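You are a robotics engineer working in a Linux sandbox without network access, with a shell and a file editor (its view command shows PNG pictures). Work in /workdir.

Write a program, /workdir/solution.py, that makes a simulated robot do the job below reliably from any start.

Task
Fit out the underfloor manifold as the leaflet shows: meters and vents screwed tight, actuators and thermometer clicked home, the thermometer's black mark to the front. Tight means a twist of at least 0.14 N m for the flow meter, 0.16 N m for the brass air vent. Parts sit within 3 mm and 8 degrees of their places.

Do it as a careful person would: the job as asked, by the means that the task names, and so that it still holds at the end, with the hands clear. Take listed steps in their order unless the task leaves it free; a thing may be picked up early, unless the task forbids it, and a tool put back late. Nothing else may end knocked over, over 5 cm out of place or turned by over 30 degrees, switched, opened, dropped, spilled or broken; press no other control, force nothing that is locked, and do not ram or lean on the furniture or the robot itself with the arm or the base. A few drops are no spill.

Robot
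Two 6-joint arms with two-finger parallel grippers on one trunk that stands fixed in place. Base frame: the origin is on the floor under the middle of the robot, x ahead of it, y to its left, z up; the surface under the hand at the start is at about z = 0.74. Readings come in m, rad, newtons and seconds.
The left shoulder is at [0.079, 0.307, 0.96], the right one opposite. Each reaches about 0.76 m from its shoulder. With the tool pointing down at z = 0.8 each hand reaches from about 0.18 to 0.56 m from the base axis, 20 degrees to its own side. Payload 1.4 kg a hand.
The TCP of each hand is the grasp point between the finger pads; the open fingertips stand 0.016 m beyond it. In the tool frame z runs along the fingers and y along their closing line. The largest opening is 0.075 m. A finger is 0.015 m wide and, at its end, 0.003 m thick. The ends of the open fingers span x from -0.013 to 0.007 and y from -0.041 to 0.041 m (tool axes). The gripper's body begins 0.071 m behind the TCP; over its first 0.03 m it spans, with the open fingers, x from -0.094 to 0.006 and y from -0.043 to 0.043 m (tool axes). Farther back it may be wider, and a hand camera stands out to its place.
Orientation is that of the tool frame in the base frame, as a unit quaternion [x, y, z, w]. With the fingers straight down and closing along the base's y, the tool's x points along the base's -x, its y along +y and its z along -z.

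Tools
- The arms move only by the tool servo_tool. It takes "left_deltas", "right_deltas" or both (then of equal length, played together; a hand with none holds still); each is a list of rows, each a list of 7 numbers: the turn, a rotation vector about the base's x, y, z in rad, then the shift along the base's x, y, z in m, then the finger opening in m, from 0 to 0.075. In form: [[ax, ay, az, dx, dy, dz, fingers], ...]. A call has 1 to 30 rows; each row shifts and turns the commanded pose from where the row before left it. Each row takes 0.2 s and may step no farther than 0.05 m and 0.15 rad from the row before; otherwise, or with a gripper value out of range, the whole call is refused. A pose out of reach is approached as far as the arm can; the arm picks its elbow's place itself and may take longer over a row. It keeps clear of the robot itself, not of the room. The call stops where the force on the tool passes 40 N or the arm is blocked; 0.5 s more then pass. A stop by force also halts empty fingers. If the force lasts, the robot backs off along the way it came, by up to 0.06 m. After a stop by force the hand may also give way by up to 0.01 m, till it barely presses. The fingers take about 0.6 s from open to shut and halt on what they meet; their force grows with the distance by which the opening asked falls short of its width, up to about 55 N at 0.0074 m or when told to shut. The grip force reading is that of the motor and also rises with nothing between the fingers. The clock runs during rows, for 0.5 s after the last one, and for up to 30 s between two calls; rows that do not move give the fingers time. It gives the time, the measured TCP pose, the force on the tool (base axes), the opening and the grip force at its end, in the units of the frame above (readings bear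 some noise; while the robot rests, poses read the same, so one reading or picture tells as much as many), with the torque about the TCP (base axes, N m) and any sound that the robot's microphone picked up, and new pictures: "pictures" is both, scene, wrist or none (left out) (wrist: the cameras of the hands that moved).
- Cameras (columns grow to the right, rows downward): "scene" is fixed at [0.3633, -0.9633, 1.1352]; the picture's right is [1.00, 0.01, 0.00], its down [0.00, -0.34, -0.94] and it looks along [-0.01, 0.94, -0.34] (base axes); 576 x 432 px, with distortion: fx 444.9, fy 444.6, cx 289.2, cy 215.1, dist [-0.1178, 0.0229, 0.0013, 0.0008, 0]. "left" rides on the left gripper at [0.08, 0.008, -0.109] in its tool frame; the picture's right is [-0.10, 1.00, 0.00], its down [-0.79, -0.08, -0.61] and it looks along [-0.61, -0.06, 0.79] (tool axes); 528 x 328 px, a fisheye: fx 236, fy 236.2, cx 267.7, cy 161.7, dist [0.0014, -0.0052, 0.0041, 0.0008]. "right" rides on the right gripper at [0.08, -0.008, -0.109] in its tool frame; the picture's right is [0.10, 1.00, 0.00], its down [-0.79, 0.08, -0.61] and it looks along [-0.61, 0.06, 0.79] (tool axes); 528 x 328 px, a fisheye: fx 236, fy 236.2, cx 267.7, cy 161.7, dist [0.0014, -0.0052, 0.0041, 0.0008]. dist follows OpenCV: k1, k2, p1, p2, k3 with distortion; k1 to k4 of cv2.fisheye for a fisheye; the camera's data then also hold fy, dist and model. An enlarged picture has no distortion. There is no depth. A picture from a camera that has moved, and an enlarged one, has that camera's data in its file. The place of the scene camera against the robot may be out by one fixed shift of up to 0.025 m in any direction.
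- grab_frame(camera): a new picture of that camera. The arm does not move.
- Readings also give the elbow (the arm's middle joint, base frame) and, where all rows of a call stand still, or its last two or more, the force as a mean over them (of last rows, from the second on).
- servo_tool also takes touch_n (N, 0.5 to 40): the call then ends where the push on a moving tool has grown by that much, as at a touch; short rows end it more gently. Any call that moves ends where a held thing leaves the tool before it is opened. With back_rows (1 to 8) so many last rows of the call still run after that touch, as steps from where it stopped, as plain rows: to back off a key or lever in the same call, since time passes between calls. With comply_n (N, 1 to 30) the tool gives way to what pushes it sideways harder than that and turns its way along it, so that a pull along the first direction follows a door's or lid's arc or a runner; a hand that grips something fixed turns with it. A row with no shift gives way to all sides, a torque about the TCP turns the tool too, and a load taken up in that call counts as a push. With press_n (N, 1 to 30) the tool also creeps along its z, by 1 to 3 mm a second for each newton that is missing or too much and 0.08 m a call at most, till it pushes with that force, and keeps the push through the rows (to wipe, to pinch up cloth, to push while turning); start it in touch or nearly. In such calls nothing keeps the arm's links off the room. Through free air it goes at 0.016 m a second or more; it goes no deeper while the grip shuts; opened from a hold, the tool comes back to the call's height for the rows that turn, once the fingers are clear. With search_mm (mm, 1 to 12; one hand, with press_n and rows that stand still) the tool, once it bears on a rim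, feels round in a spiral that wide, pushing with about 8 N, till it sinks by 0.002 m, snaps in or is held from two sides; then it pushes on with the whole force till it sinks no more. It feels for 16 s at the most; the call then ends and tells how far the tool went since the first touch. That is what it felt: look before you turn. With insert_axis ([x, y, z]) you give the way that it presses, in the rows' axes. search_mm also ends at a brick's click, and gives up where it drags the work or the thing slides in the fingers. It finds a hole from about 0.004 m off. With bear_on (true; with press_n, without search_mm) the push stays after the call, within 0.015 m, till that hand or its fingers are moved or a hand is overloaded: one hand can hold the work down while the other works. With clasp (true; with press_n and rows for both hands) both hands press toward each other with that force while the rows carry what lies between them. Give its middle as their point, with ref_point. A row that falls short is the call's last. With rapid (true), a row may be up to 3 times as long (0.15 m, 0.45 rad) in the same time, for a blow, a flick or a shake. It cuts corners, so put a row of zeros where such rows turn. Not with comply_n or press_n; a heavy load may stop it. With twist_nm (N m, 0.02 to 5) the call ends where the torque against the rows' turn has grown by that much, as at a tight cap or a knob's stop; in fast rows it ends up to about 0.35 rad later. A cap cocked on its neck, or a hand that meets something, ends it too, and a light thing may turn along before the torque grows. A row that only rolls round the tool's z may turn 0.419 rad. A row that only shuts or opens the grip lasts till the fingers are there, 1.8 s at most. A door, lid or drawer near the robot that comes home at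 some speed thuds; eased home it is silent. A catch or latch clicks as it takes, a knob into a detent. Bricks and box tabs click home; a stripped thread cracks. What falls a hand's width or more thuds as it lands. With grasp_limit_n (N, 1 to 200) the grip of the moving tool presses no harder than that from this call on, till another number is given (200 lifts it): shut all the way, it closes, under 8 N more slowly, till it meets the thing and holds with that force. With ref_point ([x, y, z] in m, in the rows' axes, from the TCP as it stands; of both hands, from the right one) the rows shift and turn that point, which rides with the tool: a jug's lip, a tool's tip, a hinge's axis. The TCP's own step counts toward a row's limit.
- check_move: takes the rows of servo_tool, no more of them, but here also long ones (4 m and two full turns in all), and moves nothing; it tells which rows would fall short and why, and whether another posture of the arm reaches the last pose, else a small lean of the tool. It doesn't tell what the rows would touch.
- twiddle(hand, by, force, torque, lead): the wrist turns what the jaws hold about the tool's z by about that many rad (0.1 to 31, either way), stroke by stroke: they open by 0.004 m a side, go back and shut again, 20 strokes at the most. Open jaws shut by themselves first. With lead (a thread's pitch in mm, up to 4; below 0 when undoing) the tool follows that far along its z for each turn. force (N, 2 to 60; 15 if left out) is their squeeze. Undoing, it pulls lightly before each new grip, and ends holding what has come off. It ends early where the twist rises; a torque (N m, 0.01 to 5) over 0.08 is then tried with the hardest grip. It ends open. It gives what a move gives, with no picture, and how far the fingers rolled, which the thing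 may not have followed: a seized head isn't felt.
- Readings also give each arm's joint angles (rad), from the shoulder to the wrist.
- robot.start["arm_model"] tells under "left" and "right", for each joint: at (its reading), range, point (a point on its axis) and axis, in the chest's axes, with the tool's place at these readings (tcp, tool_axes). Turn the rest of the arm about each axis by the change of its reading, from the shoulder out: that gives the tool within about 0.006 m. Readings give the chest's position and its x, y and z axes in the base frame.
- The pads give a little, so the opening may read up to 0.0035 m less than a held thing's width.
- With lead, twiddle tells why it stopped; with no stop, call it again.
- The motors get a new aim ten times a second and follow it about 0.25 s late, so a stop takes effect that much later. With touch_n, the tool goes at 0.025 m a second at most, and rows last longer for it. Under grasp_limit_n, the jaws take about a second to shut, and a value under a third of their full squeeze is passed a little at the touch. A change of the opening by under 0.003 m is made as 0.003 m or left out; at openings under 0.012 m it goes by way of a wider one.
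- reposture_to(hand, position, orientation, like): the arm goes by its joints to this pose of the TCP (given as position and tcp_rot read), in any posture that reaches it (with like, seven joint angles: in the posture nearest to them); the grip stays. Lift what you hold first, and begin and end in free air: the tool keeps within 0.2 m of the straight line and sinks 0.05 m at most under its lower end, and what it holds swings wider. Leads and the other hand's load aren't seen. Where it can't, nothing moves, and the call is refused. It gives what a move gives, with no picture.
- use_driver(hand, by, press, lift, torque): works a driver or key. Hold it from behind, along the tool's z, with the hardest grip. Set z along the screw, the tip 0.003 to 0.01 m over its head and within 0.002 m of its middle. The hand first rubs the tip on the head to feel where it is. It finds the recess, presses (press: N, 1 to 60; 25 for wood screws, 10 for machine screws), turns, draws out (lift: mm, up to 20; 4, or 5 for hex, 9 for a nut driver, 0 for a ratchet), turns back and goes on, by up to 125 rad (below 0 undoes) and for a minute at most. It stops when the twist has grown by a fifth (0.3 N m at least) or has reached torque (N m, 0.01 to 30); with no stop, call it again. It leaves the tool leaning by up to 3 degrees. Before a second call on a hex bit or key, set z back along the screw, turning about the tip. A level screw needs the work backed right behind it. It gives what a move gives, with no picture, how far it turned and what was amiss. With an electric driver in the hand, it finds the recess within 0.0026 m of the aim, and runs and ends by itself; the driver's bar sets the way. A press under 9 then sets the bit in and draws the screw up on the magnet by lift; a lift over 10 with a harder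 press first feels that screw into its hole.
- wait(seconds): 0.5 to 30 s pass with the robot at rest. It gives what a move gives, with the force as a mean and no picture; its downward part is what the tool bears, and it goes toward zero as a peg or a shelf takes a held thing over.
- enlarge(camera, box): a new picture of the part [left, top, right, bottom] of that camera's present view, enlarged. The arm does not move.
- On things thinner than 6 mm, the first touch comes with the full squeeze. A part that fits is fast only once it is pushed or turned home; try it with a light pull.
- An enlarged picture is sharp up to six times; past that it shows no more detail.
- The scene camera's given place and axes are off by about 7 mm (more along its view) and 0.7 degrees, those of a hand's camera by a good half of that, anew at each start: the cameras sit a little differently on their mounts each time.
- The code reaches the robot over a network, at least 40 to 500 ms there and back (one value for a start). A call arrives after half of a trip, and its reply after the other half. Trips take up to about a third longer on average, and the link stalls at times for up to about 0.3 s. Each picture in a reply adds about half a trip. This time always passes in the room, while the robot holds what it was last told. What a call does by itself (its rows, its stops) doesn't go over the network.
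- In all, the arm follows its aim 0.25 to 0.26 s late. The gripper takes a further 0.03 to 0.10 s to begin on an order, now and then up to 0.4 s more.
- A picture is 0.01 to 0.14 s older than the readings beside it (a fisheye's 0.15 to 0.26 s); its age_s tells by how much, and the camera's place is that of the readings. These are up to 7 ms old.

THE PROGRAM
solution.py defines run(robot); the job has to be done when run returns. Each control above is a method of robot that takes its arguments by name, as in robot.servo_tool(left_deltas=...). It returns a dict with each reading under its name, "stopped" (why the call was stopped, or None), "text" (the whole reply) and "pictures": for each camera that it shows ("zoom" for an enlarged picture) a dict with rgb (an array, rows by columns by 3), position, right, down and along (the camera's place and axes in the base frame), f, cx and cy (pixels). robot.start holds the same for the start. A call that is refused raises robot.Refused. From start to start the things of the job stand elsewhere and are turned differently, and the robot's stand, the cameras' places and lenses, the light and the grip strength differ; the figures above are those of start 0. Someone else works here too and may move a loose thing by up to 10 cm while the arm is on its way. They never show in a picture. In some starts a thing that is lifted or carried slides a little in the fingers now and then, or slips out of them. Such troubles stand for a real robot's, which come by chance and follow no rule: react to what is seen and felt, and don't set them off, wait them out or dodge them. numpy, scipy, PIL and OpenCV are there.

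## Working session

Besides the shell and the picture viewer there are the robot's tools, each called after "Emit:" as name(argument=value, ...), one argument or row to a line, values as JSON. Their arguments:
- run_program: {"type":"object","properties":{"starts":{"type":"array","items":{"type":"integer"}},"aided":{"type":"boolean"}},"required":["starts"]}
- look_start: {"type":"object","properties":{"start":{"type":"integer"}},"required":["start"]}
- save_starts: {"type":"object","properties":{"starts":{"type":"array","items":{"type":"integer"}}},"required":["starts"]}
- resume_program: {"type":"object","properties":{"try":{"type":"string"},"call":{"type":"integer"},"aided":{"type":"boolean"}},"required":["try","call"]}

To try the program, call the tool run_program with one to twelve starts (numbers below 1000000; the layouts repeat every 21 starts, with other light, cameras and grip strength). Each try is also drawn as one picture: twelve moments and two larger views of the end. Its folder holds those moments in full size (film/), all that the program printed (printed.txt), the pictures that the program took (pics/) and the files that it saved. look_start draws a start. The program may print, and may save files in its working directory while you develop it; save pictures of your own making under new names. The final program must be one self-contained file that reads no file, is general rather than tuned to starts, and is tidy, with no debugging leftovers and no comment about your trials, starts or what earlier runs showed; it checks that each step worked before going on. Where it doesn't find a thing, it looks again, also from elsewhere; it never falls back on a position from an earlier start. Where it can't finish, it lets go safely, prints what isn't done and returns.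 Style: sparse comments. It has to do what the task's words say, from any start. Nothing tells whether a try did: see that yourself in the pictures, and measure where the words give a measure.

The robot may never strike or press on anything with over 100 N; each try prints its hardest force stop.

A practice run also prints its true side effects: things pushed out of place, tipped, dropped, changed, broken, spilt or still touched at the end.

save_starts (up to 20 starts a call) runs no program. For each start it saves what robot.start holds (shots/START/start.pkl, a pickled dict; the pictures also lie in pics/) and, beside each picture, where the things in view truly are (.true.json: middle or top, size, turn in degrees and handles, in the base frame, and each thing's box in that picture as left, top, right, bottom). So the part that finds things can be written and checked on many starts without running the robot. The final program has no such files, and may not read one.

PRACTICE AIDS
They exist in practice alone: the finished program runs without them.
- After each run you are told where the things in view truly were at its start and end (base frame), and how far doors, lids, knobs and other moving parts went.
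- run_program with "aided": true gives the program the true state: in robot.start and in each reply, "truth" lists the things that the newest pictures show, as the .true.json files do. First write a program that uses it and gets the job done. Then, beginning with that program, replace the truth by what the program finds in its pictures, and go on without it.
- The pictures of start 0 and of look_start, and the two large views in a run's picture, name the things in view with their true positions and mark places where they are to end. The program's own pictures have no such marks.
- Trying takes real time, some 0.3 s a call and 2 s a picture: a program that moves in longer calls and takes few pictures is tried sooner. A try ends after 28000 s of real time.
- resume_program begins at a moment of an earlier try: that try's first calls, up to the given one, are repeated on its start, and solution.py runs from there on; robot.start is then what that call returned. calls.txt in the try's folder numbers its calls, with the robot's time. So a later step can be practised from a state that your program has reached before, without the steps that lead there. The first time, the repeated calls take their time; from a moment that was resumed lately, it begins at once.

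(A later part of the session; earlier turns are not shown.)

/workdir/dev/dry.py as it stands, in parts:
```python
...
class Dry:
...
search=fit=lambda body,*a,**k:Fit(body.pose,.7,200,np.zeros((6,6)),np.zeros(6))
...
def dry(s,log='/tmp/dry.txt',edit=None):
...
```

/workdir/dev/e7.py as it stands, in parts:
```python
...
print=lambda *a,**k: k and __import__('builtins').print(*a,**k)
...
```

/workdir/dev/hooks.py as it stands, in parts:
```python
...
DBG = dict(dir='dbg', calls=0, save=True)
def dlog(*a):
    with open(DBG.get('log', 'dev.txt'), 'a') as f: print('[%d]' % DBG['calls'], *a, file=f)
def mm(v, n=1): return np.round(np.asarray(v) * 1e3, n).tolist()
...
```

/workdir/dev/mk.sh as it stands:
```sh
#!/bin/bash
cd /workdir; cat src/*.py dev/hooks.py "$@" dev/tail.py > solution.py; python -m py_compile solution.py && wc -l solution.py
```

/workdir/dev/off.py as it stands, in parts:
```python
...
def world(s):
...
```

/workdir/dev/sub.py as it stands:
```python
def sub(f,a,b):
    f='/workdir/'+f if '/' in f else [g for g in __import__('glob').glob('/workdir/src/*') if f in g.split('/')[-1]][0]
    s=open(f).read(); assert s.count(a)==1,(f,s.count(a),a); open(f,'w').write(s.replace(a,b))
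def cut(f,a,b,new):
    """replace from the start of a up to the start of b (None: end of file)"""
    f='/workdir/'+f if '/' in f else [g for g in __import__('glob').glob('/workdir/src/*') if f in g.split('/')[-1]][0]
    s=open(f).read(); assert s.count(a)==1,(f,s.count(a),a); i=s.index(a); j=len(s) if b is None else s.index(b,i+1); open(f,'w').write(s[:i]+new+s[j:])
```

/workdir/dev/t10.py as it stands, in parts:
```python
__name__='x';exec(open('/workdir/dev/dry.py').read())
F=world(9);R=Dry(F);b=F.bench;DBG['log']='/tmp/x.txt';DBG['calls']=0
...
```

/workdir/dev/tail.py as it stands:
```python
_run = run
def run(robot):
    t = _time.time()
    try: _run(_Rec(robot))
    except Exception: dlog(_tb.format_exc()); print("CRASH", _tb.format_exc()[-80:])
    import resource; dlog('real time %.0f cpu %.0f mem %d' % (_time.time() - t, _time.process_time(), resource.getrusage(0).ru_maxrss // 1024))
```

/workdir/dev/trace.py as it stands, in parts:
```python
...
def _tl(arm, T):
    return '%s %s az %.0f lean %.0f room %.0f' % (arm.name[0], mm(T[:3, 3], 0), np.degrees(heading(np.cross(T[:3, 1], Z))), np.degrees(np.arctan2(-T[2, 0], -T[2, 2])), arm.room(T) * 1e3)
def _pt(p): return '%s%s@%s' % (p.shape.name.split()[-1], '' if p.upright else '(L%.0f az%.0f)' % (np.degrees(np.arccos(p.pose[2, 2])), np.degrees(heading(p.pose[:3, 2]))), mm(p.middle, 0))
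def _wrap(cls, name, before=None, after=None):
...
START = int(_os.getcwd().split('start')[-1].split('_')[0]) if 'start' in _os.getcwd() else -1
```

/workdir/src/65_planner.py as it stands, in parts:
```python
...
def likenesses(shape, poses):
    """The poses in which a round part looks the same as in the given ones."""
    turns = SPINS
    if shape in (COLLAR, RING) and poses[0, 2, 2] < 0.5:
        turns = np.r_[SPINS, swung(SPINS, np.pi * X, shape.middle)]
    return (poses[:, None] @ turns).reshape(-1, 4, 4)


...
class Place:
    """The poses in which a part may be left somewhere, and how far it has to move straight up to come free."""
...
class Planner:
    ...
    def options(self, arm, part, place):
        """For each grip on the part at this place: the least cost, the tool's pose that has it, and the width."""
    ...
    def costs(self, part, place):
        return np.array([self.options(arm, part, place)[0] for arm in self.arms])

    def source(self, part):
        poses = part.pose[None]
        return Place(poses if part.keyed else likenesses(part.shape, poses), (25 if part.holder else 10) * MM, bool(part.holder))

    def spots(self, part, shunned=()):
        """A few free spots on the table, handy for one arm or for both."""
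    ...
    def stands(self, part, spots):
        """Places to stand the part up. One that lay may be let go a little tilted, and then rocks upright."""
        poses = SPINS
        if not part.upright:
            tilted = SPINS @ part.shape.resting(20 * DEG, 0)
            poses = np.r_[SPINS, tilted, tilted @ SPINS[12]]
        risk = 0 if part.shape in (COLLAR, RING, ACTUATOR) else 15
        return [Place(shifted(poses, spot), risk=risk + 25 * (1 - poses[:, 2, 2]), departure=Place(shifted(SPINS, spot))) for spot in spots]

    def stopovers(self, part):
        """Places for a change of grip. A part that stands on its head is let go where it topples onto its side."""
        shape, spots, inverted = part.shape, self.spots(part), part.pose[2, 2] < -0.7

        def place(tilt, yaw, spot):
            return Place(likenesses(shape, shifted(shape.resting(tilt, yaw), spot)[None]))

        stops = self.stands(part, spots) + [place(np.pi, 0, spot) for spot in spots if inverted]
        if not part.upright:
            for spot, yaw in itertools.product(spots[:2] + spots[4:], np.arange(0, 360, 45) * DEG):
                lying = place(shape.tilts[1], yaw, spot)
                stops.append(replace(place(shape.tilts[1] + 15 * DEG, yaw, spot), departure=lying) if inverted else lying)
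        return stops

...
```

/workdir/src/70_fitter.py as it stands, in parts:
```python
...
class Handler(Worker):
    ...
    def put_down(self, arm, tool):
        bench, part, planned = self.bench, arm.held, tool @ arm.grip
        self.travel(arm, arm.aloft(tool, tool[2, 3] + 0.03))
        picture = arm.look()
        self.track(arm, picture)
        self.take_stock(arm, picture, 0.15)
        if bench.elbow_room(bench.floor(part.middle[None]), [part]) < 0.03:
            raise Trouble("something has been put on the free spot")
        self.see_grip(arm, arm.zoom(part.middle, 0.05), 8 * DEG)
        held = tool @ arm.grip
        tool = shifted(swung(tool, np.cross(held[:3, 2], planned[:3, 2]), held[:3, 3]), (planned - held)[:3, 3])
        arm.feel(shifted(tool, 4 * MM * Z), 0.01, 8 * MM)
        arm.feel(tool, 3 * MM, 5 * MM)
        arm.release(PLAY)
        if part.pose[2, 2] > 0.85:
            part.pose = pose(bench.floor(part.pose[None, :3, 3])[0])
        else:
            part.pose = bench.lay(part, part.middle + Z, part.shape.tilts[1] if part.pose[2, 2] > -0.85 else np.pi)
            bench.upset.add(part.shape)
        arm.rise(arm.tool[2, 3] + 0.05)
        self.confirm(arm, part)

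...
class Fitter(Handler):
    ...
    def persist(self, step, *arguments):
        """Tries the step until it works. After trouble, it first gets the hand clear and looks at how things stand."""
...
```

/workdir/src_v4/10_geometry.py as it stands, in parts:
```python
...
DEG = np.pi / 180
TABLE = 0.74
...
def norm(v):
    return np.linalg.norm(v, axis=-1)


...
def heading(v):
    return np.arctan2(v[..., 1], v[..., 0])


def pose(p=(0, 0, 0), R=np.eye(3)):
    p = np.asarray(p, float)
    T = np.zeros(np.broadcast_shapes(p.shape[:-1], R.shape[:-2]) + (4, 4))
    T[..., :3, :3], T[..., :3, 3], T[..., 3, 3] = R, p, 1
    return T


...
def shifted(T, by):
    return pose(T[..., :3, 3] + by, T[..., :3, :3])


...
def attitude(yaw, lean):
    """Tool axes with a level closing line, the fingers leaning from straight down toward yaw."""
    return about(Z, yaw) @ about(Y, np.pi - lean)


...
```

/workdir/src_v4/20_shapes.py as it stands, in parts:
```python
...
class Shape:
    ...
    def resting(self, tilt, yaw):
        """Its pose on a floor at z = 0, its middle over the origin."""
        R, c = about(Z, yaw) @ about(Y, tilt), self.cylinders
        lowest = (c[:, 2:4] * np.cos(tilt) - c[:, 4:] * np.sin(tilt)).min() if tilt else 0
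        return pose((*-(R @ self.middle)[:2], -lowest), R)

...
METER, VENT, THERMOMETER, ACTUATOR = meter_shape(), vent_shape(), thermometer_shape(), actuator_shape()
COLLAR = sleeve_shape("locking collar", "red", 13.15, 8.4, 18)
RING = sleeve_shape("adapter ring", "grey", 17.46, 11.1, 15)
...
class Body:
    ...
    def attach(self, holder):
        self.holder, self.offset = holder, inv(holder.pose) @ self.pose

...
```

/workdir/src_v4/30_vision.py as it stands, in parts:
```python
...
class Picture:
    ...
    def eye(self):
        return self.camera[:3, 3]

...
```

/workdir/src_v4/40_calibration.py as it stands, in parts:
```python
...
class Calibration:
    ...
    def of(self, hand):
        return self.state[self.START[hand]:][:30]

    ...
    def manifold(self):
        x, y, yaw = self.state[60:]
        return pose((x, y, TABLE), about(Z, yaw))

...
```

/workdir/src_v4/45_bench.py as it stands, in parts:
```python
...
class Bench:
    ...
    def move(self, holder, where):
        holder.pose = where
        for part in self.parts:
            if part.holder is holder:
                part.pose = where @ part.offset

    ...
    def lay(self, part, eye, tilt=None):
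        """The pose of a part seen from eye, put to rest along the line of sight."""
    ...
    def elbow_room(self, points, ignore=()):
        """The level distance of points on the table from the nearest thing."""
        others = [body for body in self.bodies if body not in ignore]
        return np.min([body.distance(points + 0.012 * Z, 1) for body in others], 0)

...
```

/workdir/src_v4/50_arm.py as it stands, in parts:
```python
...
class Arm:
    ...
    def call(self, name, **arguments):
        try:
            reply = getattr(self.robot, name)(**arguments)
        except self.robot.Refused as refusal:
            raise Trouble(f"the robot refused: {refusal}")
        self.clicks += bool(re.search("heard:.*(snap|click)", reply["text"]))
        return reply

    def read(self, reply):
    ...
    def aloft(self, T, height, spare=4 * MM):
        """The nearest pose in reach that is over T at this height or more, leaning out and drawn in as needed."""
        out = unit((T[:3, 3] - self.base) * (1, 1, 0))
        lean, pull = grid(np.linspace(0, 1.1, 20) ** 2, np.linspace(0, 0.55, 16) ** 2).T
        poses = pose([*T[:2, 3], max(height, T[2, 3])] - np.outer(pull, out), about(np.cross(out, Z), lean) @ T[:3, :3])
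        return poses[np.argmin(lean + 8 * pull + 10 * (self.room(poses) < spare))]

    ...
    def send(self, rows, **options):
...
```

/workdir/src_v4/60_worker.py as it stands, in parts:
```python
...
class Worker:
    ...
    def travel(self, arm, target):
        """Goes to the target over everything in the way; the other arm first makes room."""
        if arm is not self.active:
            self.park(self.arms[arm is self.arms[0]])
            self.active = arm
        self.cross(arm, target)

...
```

```bash
cd /workdir && cat > /tmp/e.py <<'E'
exec(open('/workdir/dev/sub.py').read())
cut('65_','''        if not part.upright:
            for spot, yaw''','        return stops','''        side, early = shape.tilts[-1 if inverted else 1], inverted and shape is not THERMOMETER
        if not part.upright:
            for spot, yaw in itertools.product(spots[:2] + spots[4:], np.arange(0, 360, 45) * DEG):
                lying = place(side, yaw, spot)
                stops.append(replace(place(side + 15 * DEG, yaw, spot), departure=lying) if early else lying)
''')
sub('70_','''            part.pose = bench.lay(part, part.middle + Z, part.shape.tilts[1] if part.pose[2, 2] > -0.85 else np.pi)
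''','''            side = min(part.shape.tilts[1:], key=lambda tilt: abs(np.cos(tilt) - part.pose[2, 2]))
            part.pose = bench.lay(part, part.middle + Z, side if part.pose[2, 2] > -0.85 else np.pi)
''')
E
python /tmp/e.py; grep -n -A3 "def actuator_shape" src/20*.py
cat > dev/t9.py <<'E'
__name__='x';exec(open('/workdir/dev/dry.py').read())
import io,contextlib
s=int(sys.argv[1]);rng=np.random.default_rng(s)
for sh,i,tilt in 2*[(THERMOMETER,10,180)]+[(THERMOMETER,10,90),(ACTUATOR,18,180),(ACTUATOR,18,93),(VENT,5,180),(VENT,5,90),(VENT,5,0),(METER,3,95),(METER,3,0),(RING,14,90),(COLLAR,9,90)]:
    p=np.array([rng.uniform(.3,.6),rng.uniform(-.45,.5),TABLE]);az=rng.uniform(-180,180)
    def edit(F):
        def work():
            F.persist(F.look_round);F.persist(F.draw_near);b=F.bench
            for seat in F.seats[:i]:
                seat.part=next(q for q in b.of(seat.shape) if q.holder is not b.manifold);seat.part.pose=b.manifold.pose@pose(seat.home);seat.part.attach(b.manifold);seat.done=True
            t=next(q for q in b.of(sh) if q.holder is not b.manifold)
            while b.elbow_room(p[None],[t])[0]<.04: p[:2]=rng.uniform((.3,-.45),(.6,.5))
            t.holder=None;t.pose=shifted(sh.resting(tilt*DEG,az*DEG),p);F.ATTEMPTS=3;F.persist(F.fit_out,F.seats[i])
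        F.work=work
    o=io.StringIO()
    with contextlib.redirect_stdout(o): F=dry(s,'/tmp/dry%d.txt'%s,edit)
    print(sh.name,tilt,mm(p,0)[:2],round(az),F.seats[i].done,set(l[9:] for l in o.getvalue().split('\n')[:-2]),' '.join(m[1]+(m[2] or '') for l in open('/tmp/dry%d.txt'%s) if sh.name.split()[-1] in l and (m:=re.search(r'\* (take|insert|put_down|shove|rake)(?:.*\((L\d+))?',l))),flush=True)
E
for s in 4 9; do (timeout 570 python dev/t9.py $s > /tmp/t9_$s.txt 2>&1 ) & done; wait; cat /tmp/t9_4.txt /tmp/t9_9.txt | cut -c1-220
```

```text
217:def actuator_shape():
218-    s = Shape("actuator", "white", (0, 93, 180), (22, 30), (8, 37))
219-    s.cylinder(20, 0, 40, sides=14)
220-    s.cylinder(17.5, 40, 44)
thermometer 180 [583.0, 36.0] 171 False {'there is no way to get at the thermometer.'} 
thermometer 180 [571.0, 3.0] -44 False {'there is no way to get at the thermometer.'} 
thermometer 90 [579.0, 17.0] 174 True {'there is no way to get at the thermometer.', 'the thermometer does not sit right.'} rakeL90 takeL90 put_downL50 takeL50 insert take insert
actuator 180 [409.0, -288.0] -102 False {'there is no way to get at the actuator.'} 
actuator 93 [313.0, 419.0] 138 True set() takeL93 insert
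air vent 180 [592.0, -42.0] -81 True set() takeL180 put_downL105 takeL90 insert
air vent 90 [575.0, -228.0] 145 True set() takeL90 put_downL90 takeL90 insert
air vent 0 [324.0, 298.0] 44 True set() take insert
flow meter 95 [511.0, -366.0] -154 True set() takeL95 put_downL95 takeL95 insert
flow meter 0 [319.0, -236.0] 0 True set() take insert
adapter ring 90 [477.0, -361.0] -7 True set() take put_down takeL90 put_downL90 takeL90 insert
locking collar 90 [302.0, -178.0] -64 True set() take put_down takeL90 insert
thermometer 180 [575.0, -425.0] 37 False {'there is no way to get at the thermometer.'} 
thermometer 180 [302.0, 339.0] -157 False {'there is no way to get at the thermometer.'} 
thermometer 90 [535.0, 488.0] -66 True {'the thermometer does not sit right.'} takeL90 put_downL50 takeL50 insert take insert
actuator 180 [577.0, -365.0] 149 False {'there is no way to get at the actuator.'} 
actuator 93 [319.0, -330.0] -8 True set() takeL93 insert
air vent 180 [516.0, -436.0] -99 True set() takeL180 put_downL105 takeL90 insert
air vent 90 [571.0, 122.0] -135 True set() takeL90 put_downL90 takeL90 insert
air vent 0 [312.0, 293.0] 26 True set() take insert
flow meter 95 [569.0, -136.0] 84 True set() takeL95 put_downL95 takeL95 insert
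flow meter 0 [338.0, 455.0] -134 True set() take insert
adapter ring 90 [529.0, -302.0] 126 True set() take put_down take put_down take put_down takeL90 put_downL90 takeL90 insert
locking collar 90 [409.0, 379.0] 112 True set() take put_down take put_down takeL90 insert
```

```bash
cd /workdir && grep -n -A16 "def stopovers" src/65_planner.py | tail -12; cat > dev/t10.py <<'E'
__name__='x';exec(open('/workdir/dev/dry.py').read())
F=world(9);R=Dry(F);b=F.bench;DBG['log']='/tmp/x.txt';DBG['calls']=0
b.move(b.manifold,shifted(b.manifold.pose,F.HANDY-b.manifold.pose[:3,3]));P=F.planner
for sh in (THERMOMETER,ACTUATOR):
  t=Body(sh,np.eye(4));b.parts=[t]
  for p in ((.3,-.3),(.409,-.288),(.577,-.365)):
    t.pose=shifted(sh.resting(np.pi,0),np.r_[p,TABLE]);st=P.costs(t,P.source(t));o=P.options(F.arms[0],t,P.source(t));k=np.isfinite(o[0])
    print(sh.name,p,'leans',sorted(set(np.round(np.degrees(np.arcsin(-o[1][k,2,0]))).astype(int).tolist())),[mm(s[:2],0) for s in P.spots(t)])
    for tilt in (90,100,105,110,120,130):
        c=[[np.round(min((st+P.costs(t,Place(likenesses(sh,shifted(sh.resting(tilt*DEG,y),s+up*Z)[None])))).min() for y in np.arange(8)*45*DEG),1).item() for s in P.spots(t)] for up in(0,.006)]
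        print('   ',tilt,c)
E
timeout 550 python dev/t10.py 2>&1 | sed 's/\.0\([],]\)/\1/g' | cut -c1-220
```

```text
140-            return Place(likenesses(shape, shifted(shape.resting(tilt, yaw), spot)[None]))
141-
142-        stops = self.stands(part, spots) + [place(np.pi, 0, spot) for spot in spots if inverted]
143-        side, early = shape.tilts[-1 if inverted else 1], inverted and shape is not THERMOMETER
144-        if not part.upright:
145-            for spot, yaw in itertools.product(spots[:2] + spots[4:], np.arange(0, 360, 45) * DEG):
146-                lying = place(side, yaw, spot)
147-                stops.append(replace(place(side + 15 * DEG, yaw, spot), departure=lying) if early else lying)
148-        return stops
149-
150-    def refuges(self, arm):
151-        """Places for the held part, the last of them just over the table however it sits in the fingers."""
thermometer (0.3, -0.3) leans [-30, -22, -15, -7, 0, 8, 15, 23] [[370, -300], [355, 360], [355, -360], [340, 420], [280, 0]]
    90 [[inf, inf, inf, inf, inf], [inf, inf, inf, inf, inf]]
    100 [[6.2, inf, 6.3, inf, 6.3], [6.2, inf, 6.3, inf, 6.3]]
    105 [[3.6, inf, 3.7, inf, 3.7], [3.4, inf, 3.5, inf, 3.5]]
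    110 [[3.3, inf, 3.4, inf, 3.4], [2.4, inf, 2.3, inf, 2.3]]
    120 [[1.4, inf, 1.5, inf, 1.5], [1.2, inf, 1.4, inf, 1.4]]
    130 [[0.8, inf, 0.9, inf, 0.9], [0.8, inf, 0.9, inf, 0.9]]
thermometer (0.409, -0.288) leans [-30, -22, -15, -7, 0, 8, 15, 23] [[415, -285], [370, 360], [370, -330], [355, 420], [280, 0]]
    90 [[inf, inf, inf, inf, inf], [inf, inf, inf, inf, inf]]
    100 [[6.3, inf, 6.3, inf, 6.4], [6.3, inf, 6.3, inf, 6.4]]
    105 [[3.6, inf, 3.6, inf, 3.7], [3.4, inf, 3.4, inf, 3.5]]
    110 [[3.3, inf, 3.3, inf, 3.4], [2.2, inf, 2.3, inf, 2.3]]
    120 [[1.4, inf, 1.4, inf, 1.5], [1.2, inf, 1.2, inf, 1.4]]
    130 [[0.8, inf, 0.8, inf, 0.9], [0.8, inf, 0.8, inf, 0.9]]
thermometer (0.577, -0.365) leans [-30, -22, -15, -7, 0, 8, 15, 23] [[415, -360], [370, 360], [415, -300], [355, 420], [280, 0]]
    90 [[inf, inf, inf, inf, inf], [inf, inf, inf, inf, inf]]
    100 [[6.7, inf, 6.7, inf, 6.8], [6.7, inf, 6.7, inf, 6.8]]
    105 [[4, inf, 4, inf, 4.1], [3.7, inf, 3.7, inf, 3.8]]
    110 [[3.7, inf, 3.7, inf, 3.8], [2.6, inf, 2.5, inf, 2.7]]
    120 [[1.8, inf, 1.8, inf, 1.9], [1.6, inf, 1.6, inf, 1.7]]
    130 [[1.2, inf, 1.1, inf, 1.3], [1.2, inf, 1.1, inf, 1.3]]
actuator (0.3, -0.3) leans [-45, -38, -30, -22, -15, -7, 0, 8, 15, 23, 30, 38, 45, 53, 60] [[370, -300], [355, 360], [355, -360], [340, 420], [280, 0]]
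    90 [[2.4, 9.4, 2.3, 9.3, 2.3], [1.3, 1.2, 1.2, 1.1, 1.2]]
    100 [[0.8, 1, 0.9, 0.8, 0.9], [0.8, 1, 0.9, 0.8, 0.9]]
    105 [[0.8, 0.9, 0.8, 0.7, 0.7], [0.7, 0.7, 0.8, 0.7, 0.7]]
    110 [[0.6, 0.6, 0.7, 0.6, 0.6], [0.6, 0.6, 0.7, 0.6, 0.6]]
    120 [[0.5, 0.4, 0.6, 0.5, 0.5], [0.5, 0.4, 0.6, 0.5, 0.5]]
    130 [[0.3, 0.3, 0.4, 0.3, 0.4], [0.3, 0.3, 0.4, 0.3, 0.4]]
actuator (0.409, -0.288) leans [-45, -38, -30, -22, -15, -7, 0, 8, 15, 23, 30, 38, 45, 53, 60] [[415, -285], [370, 360], [370, -330], [355, 420], [280, 0]]
    90 [[2.3, 9.5, 2.4, 9.4, 2.4], [1.1, 1.2, 1.1, 1.2, 1.3]]
    100 [[0.9, 1, 0.8, 0.8, 1], [0.9, 1, 0.8, 0.8, 1]]
    105 [[0.7, 0.9, 0.7, 0.7, 0.7], [0.7, 0.7, 0.7, 0.7, 0.7]]
    110 [[0.6, 0.6, 0.6, 0.6, 0.6], [0.6, 0.6, 0.6, 0.6, 0.6]]
    120 [[0.4, 0.5, 0.4, 0.5, 0.5], [0.4, 0.5, 0.4, 0.5, 0.5]]
    130 [[0.3, 0.4, 0.3, 0.4, 0.4], [0.3, 0.4, 0.3, 0.4, 0.4]]
actuator (0.577, -0.365) leans [-45, -38, -30, -22, -15, -7, 0, 8, 15, 23, 30, 38, 45, 53, 60] [[415, -360], [370, 360], [415, -300], [355, 420], [280, 0]]
    90 [[2.7, inf, 2.7, inf, 2.8], [1.2, inf, 1.3, inf, 1.7]]
    100 [[0.9, inf, 0.9, inf, 1.4], [0.9, inf, 0.9, inf, 1.3]]
    105 [[0.7, inf, 0.7, inf, 0.7], [0.7, inf, 0.7, inf, 0.7]]
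    110 [[0.6, inf, 0.6, inf, 0.6], [0.6, 14.6, 0.6, inf, 0.6]]
    120 [[0.4, inf, 0.4, inf, 0.5], [0.4, 11.4, 0.4, inf, 0.5]]
    130 [[0.3, inf, 0.3, inf, 0.4], [0.3, inf, 0.3, inf, 0.4]]
```

```bash
cd /workdir && cat > /tmp/e.py <<'E'
exec(open('/workdir/dev/sub.py').read())
cut('65_','''        side, early = shape''','        return stops','''        if not part.upright:
            side = max(shape.tilts, key=np.sin) if inverted else shape.tilts[1]
            for spot, yaw in itertools.product(spots[:2] + spots[4:], np.arange(0, 360, 45) * DEG):
                lying = place(side, yaw, spot)
                stops.append(replace(place(side + 12 * DEG, yaw, spot), departure=lying) if inverted else lying)
''')
E
python /tmp/e.py
for s in 4 9; do (timeout 570 python dev/t9.py $s > /tmp/t9_$s.txt 2>&1 ) & done; wait; cat /tmp/t9_4.txt /tmp/t9_9.txt | grep -E " 180 |False|Error"| cut -c1-220
```

```text
thermometer 180 [583.0, 36.0] 171 True {'the thermometer does not sit right.'} take put_downL180 takeL180 put_downL102 takeL90 put_downL50 takeL50 insert take insert
thermometer 180 [571.0, 3.0] -44 True set() takeL180 put_downL102 takeL90 put_downL50 takeL50 insert
actuator 180 [409.0, -288.0] -102 True set() takeL180 put_downL105 takeL93 insert
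air vent 180 [592.0, -42.0] -81 True set() takeL180 put_downL102 takeL90 insert
thermometer 180 [575.0, -425.0] 37 True {'the thermometer does not sit right.'} takeL180 put_downL102 takeL90 put_downL50 takeL50 insert take insert
thermometer 180 [302.0, 339.0] -157 True {'the thermometer does not sit right.'} takeL180 put_downL102 takeL90 put_downL50 takeL50 insert take insert
actuator 180 [577.0, -365.0] 149 True set() takeL180 put_downL105 takeL93 insert
air vent 180 [516.0, -436.0] -99 True set() takeL180 put_downL102 takeL90 insert
```

```bash
cd /workdir && cat > dev/e8.py <<'E'
_rng=np.random.default_rng(START);_left=[3]
_ins=Fitter.insert
def _ins2(s,arm,seat,tool):
    if _left[0] and arm.held.keyed_in:
        _left[0]-=1;sp=s.planner.spots(arm.held);p=min(sp,key=lambda q:norm(q-arm.base)+_rng.uniform(0,.05))
        s.travel(arm,arm.aloft(pose(p,attitude(heading(p-arm.base),_rng.uniform(10,75)*DEG)),TABLE+_rng.uniform(.13,.2)))
        arm.read(arm.call('servo_tool',**{arm.name+'_deltas':[[0.]*6+[.055]]*3}));dlog('* DROP thermometer',mm(arm.held.middle,0));arm.call('wait',seconds=3)
        r=arm.call('grab_frame',camera='scene');dlog('* TRUTH',[mm(t['centre'],0) for t in r.get('truth',[]) if 'thermo' in t['name']])
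        arm.send([np.zeros(6)]*5)
    return _ins(s,arm,seat,tool)
Fitter.insert=_ins2
_take=Handler.take
def _take2(s,arm,part,*a):
    part.keyed_in=part.keyed;_take(s,arm,part,*a)
Handler.take=_take2
print=lambda *a,**k: k and __import__('builtins').print(*a,**k)
def _work(F):
    if all(F.persist(step) for step in (F.look_round,F.draw_near)):
        __import__('builtins').print('thermometer',F.persist(F.fit_out,F.seats[10]),'drops left',_left)
Fitter.work=_work;Fitter.ATTEMPTS=20
_wrap(Planner, 'shove', after=lambda r, s, p: r[0] and '* shove %s %s %s' % (_pt(p), _tl(r[0], r[1][0]), mm(r[1][-1,:3,3]-r[1][0,:3,3], 0)))
E
dev/mk.sh dev/trace.py dev/e8.py
```

```text
2461 solution.py
```

Emit:
run_program(
  starts=[0,3,5,11,16,18],
  aided=true,
)

```text
start 0: the program ran to its end; ended at 3372 s after 3011 calls; force stops 0; side effects: none; picture: runs/025_start0/film.png
truly, at the start (base frame, m): underfloor manifold middle [0.518, -0.005, 0.8], turned -91.0 degrees; red locking collar middle [0.36, 0.054, 0.749], turned -32.0 degrees; red locking collar middle [0.674, -0.023, 0.749], turned -51.0 degrees; red locking collar middle [0.355, -0.237, 0.749], turned 21.0 degrees; red locking collar middle [0.33, -0.387, 0.749], turned -42.0 degrees; grey adapter ring middle [0.283, -0.278, 0.747], turned 73.0 degrees; grey adapter ring middle [0.493, -0.352, 0.747], turned 143.0 degrees; grey adapter ring middle [0.365, -0.17, 0.747], turned 162.0 degrees; grey adapter ring middle [0.41, -0.475, 0.747], turned 49.0 degrees; flow meter middle [0.426, 0.425, 0.787], turned -85.0 degrees; flow meter middle [0.486, 0.43, 0.787], turned -85.0 degrees; flow meter middle [0.431, 0.371, 0.787], turned -85.0 degrees; flow meter middle [0.491, 0.376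, 0.787], turned -85.0 degrees; brass air vent middle [0.441, 0.313, 0.784], turned -85.0 degrees; brass air vent middle [0.51, 0.319, 0.784], turned -85.0 degrees; dial thermometer middle [0.569, 0.402, 0.761], turned -85.0 degrees
truly, at the end (base frame, m): underfloor manifold middle [0.43, 0.036, 0.8], turned -91.0 degrees; red locking collar middle [0.329, -0.554, 0.749], turned -153.0 degrees; red locking collar middle [0.674, -0.023, 0.749], turned -51.0 degrees; red locking collar middle [0.355, -0.237, 0.749], turned 21.0 degrees; red locking collar middle [0.33, -0.387, 0.749], turned -42.0 degrees; grey adapter ring middle [0.283, -0.278, 0.747], turned 73.0 degrees; grey adapter ring middle [0.493, -0.352, 0.747], turned 143.0 degrees; grey adapter ring middle [0.416, -0.389, 0.747], turned 58.0 degrees; grey adapter ring middle [0.41, -0.475, 0.747], turned 49.0 degrees; flow meter middle [0.426, 0.425, 0.787], turned -85.0 degrees; flow meter middle [0.486, 0.43, 0.787], turned -85.0 degrees; flow meter middle [0.431, 0.371, 0.787], turned -85.0 degrees; brass air vent middle [0.441, 0.313, 0.784], turned -85.0 degrees; brass air vent middle [0.51, 0.319, 0.784], turned -85.0 degrees; dial thermometer middle [0.374, 0.45, 0.76], turned -92.0 degrees; white actuator middle [0.475, -0.268, 0.765], turned -98.0 degrees
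thermometer False drops left [2]

start 3: the program ran to its end; ended at 731 s after 563 calls; force stops 0; side effects: none; picture: runs/025_start3/film.png
truly, at the start (base frame, m): underfloor manifold middle [0.494, 0.077, 0.8], turned -94.0 degrees; red locking collar middle [0.262, 0.199, 0.749], turned 17.0 degrees; red locking collar middle [0.289, -0.091, 0.749], turned -67.0 degrees; red locking collar middle [0.316, 0.072, 0.749], turned -144.0 degrees; red locking collar middle [0.336, 0.21, 0.749], turned 166.0 degrees; grey adapter ring middle [0.312, -0.39, 0.747], turned 171.0 degrees; grey adapter ring middle [0.327, -0.032, 0.747], turned -102.0 degrees; grey adapter ring middle [0.464, -0.312, 0.747], turned -46.0 degrees; grey adapter ring middle [0.568, -0.387, 0.747], turned -91.0 degrees; flow meter middle [0.27, 0.465, 0.787], turned -55.0 degrees; flow meter middle [0.32, 0.5, 0.787], turned -55.0 degrees; flow meter middle [0.302, 0.42, 0.787], turned -55.0 degrees; flow meter middle [0.351, 0.455, 0.787], turned -55.0 degrees; brass air vent middle [0.339, 0.376, 0.784], turned -55.0 degrees; brass air vent middle [0.397, 0.416, 0.784], turned -55.0 degrees; dial thermometer middle [0.405, 0.517, 0.761], turned -55.0 degrees
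truly, at the end (base frame, m): underfloor manifold middle [0.437, 0.056, 0.8], turned -95.0 degrees; red locking collar middle [0.262, 0.199, 0.749], turned 17.0 degrees; red locking collar middle [0.289, -0.091, 0.749], turned -67.0 degrees; red locking collar middle [0.372, -0.479, 0.749], turned 126.0 degrees; red locking collar middle [0.493, 0.374, 0.749], turned -104.0 degrees; grey adapter ring middle [0.312, -0.39, 0.747], turned 171.0 degrees; grey adapter ring middle [0.267, 0.136, 0.747], turned -118.0 degrees; grey adapter ring middle [0.464, -0.312, 0.747], turned -46.0 degrees; grey adapter ring middle [0.568, -0.387, 0.747], turned -91.0 degrees; flow meter middle [0.27, 0.465, 0.787], turned -55.0 degrees; flow meter middle [0.32, 0.5, 0.787], turned -55.0 degrees; flow meter middle [0.302, 0.42, 0.787], turned -55.0 degrees; flow meter middle [0.351, 0.455, 0.787], turned -55.0 degrees; brass air vent middle [0.339, 0.376, 0.784], turned -55.0 degrees; brass air vent middle [0.397, 0.416, 0.784], turned -55.0 degrees; dial thermometer middle [0.498, 0.188, 0.859], turned -95.0 degrees
thermometer True drops left [1]

start 5: the program ran to its end; ended at 5338 s after 3255 calls; force stops 0; side effects: none; picture: runs/025_start5/film.png
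truly, at the start (base frame, m): underfloor manifold middle [0.505, -0.01, 0.8], turned -88.0 degrees; red locking collar middle [0.355, 0.065, 0.749], turned 34.0 degrees; red locking collar middle [0.299, 0.112, 0.749], turned 147.0 degrees; red locking collar middle [0.321, -0.065, 0.749], turned -49.0 degrees; grey adapter ring middle [0.692, -0.282, 0.747], turned 2.0 degrees; grey adapter ring middle [0.52, -0.423, 0.747], turned 93.0 degrees; grey adapter ring middle [0.384, -0.384, 0.747], turned 79.0 degrees; grey adapter ring middle [0.367, -0.321, 0.747], turned 53.0 degrees; flow meter middle [0.447, 0.368, 0.787], turned -79.0 degrees; flow meter middle [0.506, 0.379, 0.787], turned -79.0 degrees; flow meter middle [0.458, 0.314, 0.787], turned -79.0 degrees; flow meter middle [0.516, 0.326, 0.787], turned -79.0 degrees; brass air vent middle [0.474, 0.258, 0.784], turned -79.0 degrees; brass air vent middle [0.542, 0.272, 0.784], turned -79.0 degrees; dial thermometer middle [0.591, 0.361, 0.761], turned -79.0 degrees; white actuator middle [0.516, -0.301, 0.759], turned -102.0 degrees
truly, at the end (base frame, m): underfloor manifold middle [0.437, -0.023, 0.8], turned -89.0 degrees; red locking collar middle [0.341, -0.556, 0.749], turned -102.0 degrees; red locking collar middle [0.299, 0.112, 0.749], turned 147.0 degrees; red locking collar middle [0.326, 0.361, 0.749], turned 12.0 degrees; grey adapter ring middle [0.692, -0.282, 0.747], turned 2.0 degrees; grey adapter ring middle [0.52, -0.423, 0.747], turned 93.0 degrees; grey adapter ring middle [0.384, -0.384, 0.747], turned 79.0 degrees; grey adapter ring middle [0.367, -0.321, 0.747], turned 53.0 degrees; flow meter middle [0.447, 0.368, 0.787], turned -79.0 degrees; flow meter middle [0.506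, 0.379, 0.787], turned -79.0 degrees; flow meter middle [0.458, 0.314, 0.787], turned -79.0 degrees; flow meter middle [0.516, 0.326, 0.787], turned -79.0 degrees; brass air vent middle [0.474, 0.258, 0.784], turned -79.0 degrees; brass air vent middle [0.542, 0.272, 0.784], turned -79.0 degrees; dial thermometer middle [0.354, 0.495, 0.76], turned -46.0 degrees; white actuator middle [0.516, -0.301, 0.759], turned -102.0 degrees
thermometer False drops left [2]

start 11: the program ran to its end; ended at 4330 s after 3494 calls; force stops 0; side effects: none; picture: runs/025_start11/film.png
truly, at the start (base frame, m): underfloor manifold middle [0.549, 0.007, 0.8], turned -97.0 degrees; red locking collar middle [0.295, 0.024, 0.749], turned 129.0 degrees; red locking collar middle [0.292, 0.152, 0.749], turned -163.0 degrees; red locking collar middle [0.342, -0.051, 0.749], turned -63.0 degrees; red locking collar middle [0.347, 0.142, 0.749], turned -17.0 degrees; grey adapter ring middle [0.367, 0.012, 0.747], turned -45.0 degrees; grey adapter ring middle [0.389, -0.184, 0.747], turned 113.0 degrees; grey adapter ring middle [0.658, -0.445, 0.747], turned -158.0 degrees; grey adapter ring middle [0.309, -0.416, 0.747], turned 121.0 degrees; flow meter middle [0.41, 0.446, 0.787], turned -97.0 degrees; flow meter middle [0.469, 0.439, 0.787], turned -97.0 degrees; flow meter middle [0.403, 0.392, 0.787], turned -97.0 degrees; flow meter middle [0.463, 0.384, 0.787], turned -97.0 degrees; brass air vent middle [0.401, 0.333, 0.784], turned -97.0 degrees; brass air vent middle [0.47, 0.325, 0.784], turned -97.0 degrees; dial thermometer middle [0.544, 0.394, 0.761], turned -97.0 degrees
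truly, at the end (base frame, m): underfloor manifold middle [0.438, 0.048, 0.8], turned -94.0 degrees; red locking collar middle [0.295, 0.024, 0.749], turned 129.0 degrees; red locking collar middle [0.292, 0.152, 0.749], turned -163.0 degrees; red locking collar middle [0.34, -0.528, 0.749], turned -138.0 degrees; red locking collar middle [0.462, 0.555, 0.749], turned 43.0 degrees; grey adapter ring middle [0.326, -0.27, 0.747], turned -76.0 degrees; grey adapter ring middle [0.386, -0.315, 0.747], turned 97.0 degrees; grey adapter ring middle [0.658, -0.445, 0.747], turned -158.0 degrees; grey adapter ring middle [0.309, -0.416, 0.747], turned 121.0 degrees; flow meter middle [0.41, 0.446, 0.787], turned -97.0 degrees; flow meter middle [0.469, 0.439, 0.787], turned -97.0 degrees; flow meter middle [0.403, 0.392, 0.787], turned -97.0 degrees; flow meter middle [0.463, 0.384, 0.787], turned -97.0 degrees; brass air vent middle [0.401, 0.333, 0.784], turned -97.0 degrees; brass air vent middle [0.47, 0.325, 0.784], turned -97.0 degrees; dial thermometer middle [0.343, 0.546, 0.76], turned -93.0 degrees
thermometer False drops left [2]

start 16: the program ran to its end; ended at 3941 s after 2894 calls; force stops 0; side effects: none; picture: runs/025_start16/film.png
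truly, at the start (base frame, m): underfloor manifold middle [0.505, 0.123, 0.8], turned -90.0 degrees; red locking collar middle [0.646, 0.177, 0.749], turned 24.0 degrees; red locking collar middle [0.648, 0.038, 0.749], turned -67.0 degrees; red locking collar middle [0.379, -0.188, 0.749], turned 124.0 degrees; red locking collar middle [0.299, -0.044, 0.749], turned 96.0 degrees; grey adapter ring middle [0.333, 0.228, 0.747], turned -49.0 degrees; grey adapter ring middle [0.628, -0.25, 0.747], turned 12.0 degrees; grey adapter ring middle [0.335, -0.32, 0.747], turned 19.0 degrees; grey adapter ring middle [0.359, -0.122, 0.747], turned 140.0 degrees; flow meter middle [0.321, 0.512, 0.787], turned -77.0 degrees; flow meter middle [0.379, 0.525, 0.787], turned -77.0 degrees; flow meter middle [0.333, 0.458, 0.787], turned -77.0 degrees; flow meter middle [0.391, 0.472, 0.787], turned -77.0 degrees; brass air vent middle [0.35, 0.403, 0.784], turned -77.0 degrees; brass air vent middle [0.418, 0.418, 0.784], turned -77.0 degrees; dial thermometer middle [0.465, 0.509, 0.761], turned -77.0 degrees
truly, at the end (base frame, m): underfloor manifold middle [0.435, 0.068, 0.8], turned -88.0 degrees; red locking collar middle [0.646, 0.177, 0.749], turned 24.0 degrees; red locking collar middle [0.648, 0.038, 0.749], turned -67.0 degrees; red locking collar middle [0.379, -0.188, 0.749], turned 124.0 degrees; red locking collar middle [0.299, -0.044, 0.749], turned 96.0 degrees; grey adapter ring middle [0.399, 0.662, 0.747], turned -4.0 degrees; grey adapter ring middle [0.628, -0.25, 0.747], turned 12.0 degrees; grey adapter ring middle [0.335, -0.32, 0.747], turned 19.0 degrees; grey adapter ring middle [0.356, -0.389, 0.747], turned 80.0 degrees; flow meter middle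 [0.321, 0.512, 0.787], turned -77.0 degrees; flow meter middle [0.379, 0.525, 0.787], turned -77.0 degrees; flow meter middle [0.333, 0.458, 0.787], turned -77.0 degrees; flow meter middle [0.391, 0.472, 0.787], turned -77.0 degrees; brass air vent middle [0.35, 0.403, 0.784], turned -77.0 degrees; brass air vent middle [0.419, 0.418, 0.784], turned -77.0 degrees; dial thermometer middle [0.322, 0.62, 0.76], turned -96.0 degrees
thermometer False drops left [0]

start 18: the program ran to its end; ended at 3291 s after 3074 calls; force stops 0; side effects: ufh dial on the floor; picture: runs/025_start18/film.png
truly, at the start (base frame, m): underfloor manifold middle [0.417, 0.025, 0.8], turned -87.0 degrees; red locking collar middle [0.275, 0.329, 0.749], turned 1.0 degrees; red locking collar middle [0.608, 0.078, 0.749], turned -140.0 degrees; red locking collar middle [0.247, 0.053, 0.749], turned 49.0 degrees; red locking collar middle [0.266, 0.124, 0.749], turned -98.0 degrees; grey adapter ring middle [0.564, -0.395, 0.747], turned 42.0 degrees; grey adapter ring middle [0.718, -0.191, 0.747], turned -68.0 degrees; grey adapter ring middle [0.249, -0.193, 0.747], turned -119.0 degrees; grey adapter ring middle [0.643, -0.181, 0.747], turned -166.0 degrees; flow meter middle [0.344, 0.449, 0.787], turned -70.0 degrees; flow meter middle [0.401, 0.47, 0.787], turned -70.0 degrees; flow meter middle [0.363, 0.398, 0.787], turned -70.0 degrees; flow meter middle [0.42, 0.418, 0.787], turned -70.0 degrees; brass air vent middle [0.388, 0.345, 0.784], turned -70.0 degrees; brass air vent middle [0.454, 0.369, 0.784], turned -70.0 degrees; dial thermometer middle [0.488, 0.464, 0.761], turned -70.0 degrees
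truly, at the end (base frame, m): underfloor manifold middle [0.417, 0.025, 0.8], turned -87.0 degrees; red locking collar middle [0.275, 0.329, 0.749], turned 1.0 degrees; red locking collar middle [0.608, 0.078, 0.749], turned -140.0 degrees; red locking collar middle [0.247, 0.053, 0.749], turned 49.0 degrees; red locking collar middle [0.266, 0.124, 0.749], turned -98.0 degrees; grey adapter ring middle [0.564, -0.395, 0.747], turned 42.0 degrees; grey adapter ring middle [0.718, -0.191, 0.747], turned -68.0 degrees; grey adapter ring middle [0.249, -0.193, 0.747], turned -119.0 degrees; grey adapter ring middle [0.643, -0.181, 0.747], turned -166.0 degrees; flow meter middle [0.344, 0.449, 0.787], turned -70.0 degrees; flow meter middle [0.401, 0.47, 0.787], turned -70.0 degrees; flow meter middle [0.363, 0.398, 0.787], turned -70.0 degrees; flow meter middle [0.42, 0.418, 0.787], turned -70.0 degrees; brass air vent middle [0.388, 0.345, 0.784], turned -70.0 degrees; brass air vent middle [0.454, 0.369, 0.784], turned -70.0 degrees; dial thermometer middle [0.157, 0.298, 0.025], turned -25.0 degrees
thermometer False drops left [2]
```

```bash
cd /workdir; for s in 0 5 11 16 3; do echo "== $s"; grep -E "\* (insert|take|put_down|shove|rake|TROUBLE|TRUTH|DONE)" runs/025_start$s/dev.txt | sed -n '/TRUTH/,$p' | sed -E 's/^\[([0-9]+)\] \* /\1 /; s/(the )?thermometer//g; s/room [0-9]+//; s/\.0([],])/\1/g; s/, /,/g; s/ [lr] \[[^]]*\]//; s/  */ /g' | grep -v slipped | head -22 | tr '\n' ';' | cut -c1-1000; echo; done
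```

```text
== 0
169 TRUTH [[374,450,760]];328 TROUBLE no is to be found;486 TROUBLE no is to be found;501 TROUBLE is not where it was;677 TROUBLE no is to be found;840 TROUBLE no is to be found;1012 TROUBLE no is to be found;1174 TROUBLE no is to be found;1337 TROUBLE no is to be found;1501 TROUBLE no is to be found;1643 TROUBLE is not where it was;1810 TROUBLE no is to be found;1983 TROUBLE no is to be found;2151 TROUBLE no is to be found;2312 TROUBLE no is to be found;2483 TROUBLE no is to be found;2653 TROUBLE no is to be found;2819 TROUBLE no is to be found;2832 TROUBLE is not where it was;3008 TROUBLE no is to be found;

== 5
154 TRUTH [[295,500,756]];166 take (L180 az52)@[294,500,757] az 60 lean -30 ;176 put_down az 45 lean 48 -> (L102 az45)@[355,495,763];193 TROUBLE is not where it was;363 TROUBLE no is to be found;538 TROUBLE no is to be found;701 TROUBLE no is to be found;879 TROUBLE no is to be found;1055 TROUBLE no is to be found;1227 TROUBLE no is to be found;1397 TROUBLE no is to be found;1569 TROUBLE no is to be found;1743 TROUBLE no is to be found;1917 TROUBLE no is to be found;2088 TROUBLE no is to be found;2257 TROUBLE no is to be found;2432 TROUBLE no is to be found;2602 TROUBLE no is to be found;2732 TROUBLE is not where it was;2899 TROUBLE no is to be found;3074 TROUBLE no is to be found;3252 TROUBLE no is to be found;

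== 11
224 TRUTH [[386,571,756]];236 take (L179 az66)@[382,570,758] az 105 lean -30 ;247 put_down az -0 lean 48 -> (L102 az0)@[340,555,763];271 TROUBLE is not where it was;451 TROUBLE no is to be found;633 TROUBLE no is to be found;814 TROUBLE no is to be found;993 TROUBLE no is to be found;1172 TROUBLE no is to be found;1349 TROUBLE no is to be found;1524 TROUBLE no is to be found;1698 TROUBLE no is to be found;1883 TROUBLE no is to be found;2065 TROUBLE no is to be found;2246 TROUBLE no is to be found;2424 TROUBLE no is to be found;2602 TROUBLE no is to be found;2782 TROUBLE no is to be found;2962 TROUBLE no is to be found;3136 TROUBLE no is to be found;3312 TROUBLE no is to be found;3491 TROUBLE no is to be found;

== 16
194 TRUTH [[398,332,753]];210 take (L48 az-173)@[397,331,753] az 6 lean 3 ;221 put_down az -100 lean 4 -> (L50 az90)@[595,105,753];239 take (L48 az93)@[596,104,753] az 82 lean -17 ;249 insert az -43 lean 30 ;272 TROUBLE does not sit right;278 take @[476,206,866] az 17 lean 15 ;293 TRUTH [[393,328,753]];305 take (L48 az-161)@[392,327,754] az 31 lean 24 ;315 put_down az -45 lean 27 -> (L50 az135)@[400,330,753];334 take (L49 az135)@[401,328,753] az 113 lean -7 ;346 insert az 34 lean 37 ;368 TROUBLE does not sit right;374 take @[476,207,865] az -11 lean 8 ;388 TRUTH [[318,333,756]];407 take (L180 az41)@[317,331,757] az 75 lean 8 ;417 put_down az 60 lean 7 -> (L180 az-4)@[325,615,757];437 take (L180 az48)@[322,614,758] az 106 lean -30 ;447 put_down az -0 lean 47 -> (L102 az0)@[325,615,763];466 TROUBLE is not where it was;636 TROUBLE no is to be found;810 TROUBLE no is to be found;

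== 3
223 TRUTH [[228,125,756]];237 take (L179 az11)@[225,123,757] az 15 lean -6 ;248 put_down az -45 lean -8 -> (L180 az-18)@[265,-495,757];268 take (L178 az-48)@[265,-495,757] az -61 lean -28 ;278 put_down az 90 lean 47 -> (L102 az90)@[265,-15,763];300 take (L94 az90)@[272,-18,760] az -90 lean 42 ;311 put_down az -43 lean -3 -> (L50 az135)@[295,630,753];331 take (L49 az137)@[295,628,753] az 136 lean -19 ;341 insert az -49 lean 30 ;366 TROUBLE does not sit right;372 take @[494,188,865] az -5 lean 15 ;387 TRUTH [[343,319,756]];411 take (L178 az107)@[338,317,757] az -60 lean 13 ;423 put_down az -60 lean 13 -> (L180 az-8)@[280,60,757];443 take (L180 az-160)@[280,60,757] az -106 lean -30 ;453 put_down az -90 lean 48 -> (L102 az-90)@[265,-210,763];474 take (L94 az-93)@[272,-208,760] az 87 lean 34 ;485 put_down az 93 lean -10 -> (L50 az-90)@[265,-15,753];505 take (L49 az-87)@[265,-14,753] az -89 lean -18 ;516 insert az 41 lean 29 ;562 DONE [-138,48] t=726 cpu=131;
```

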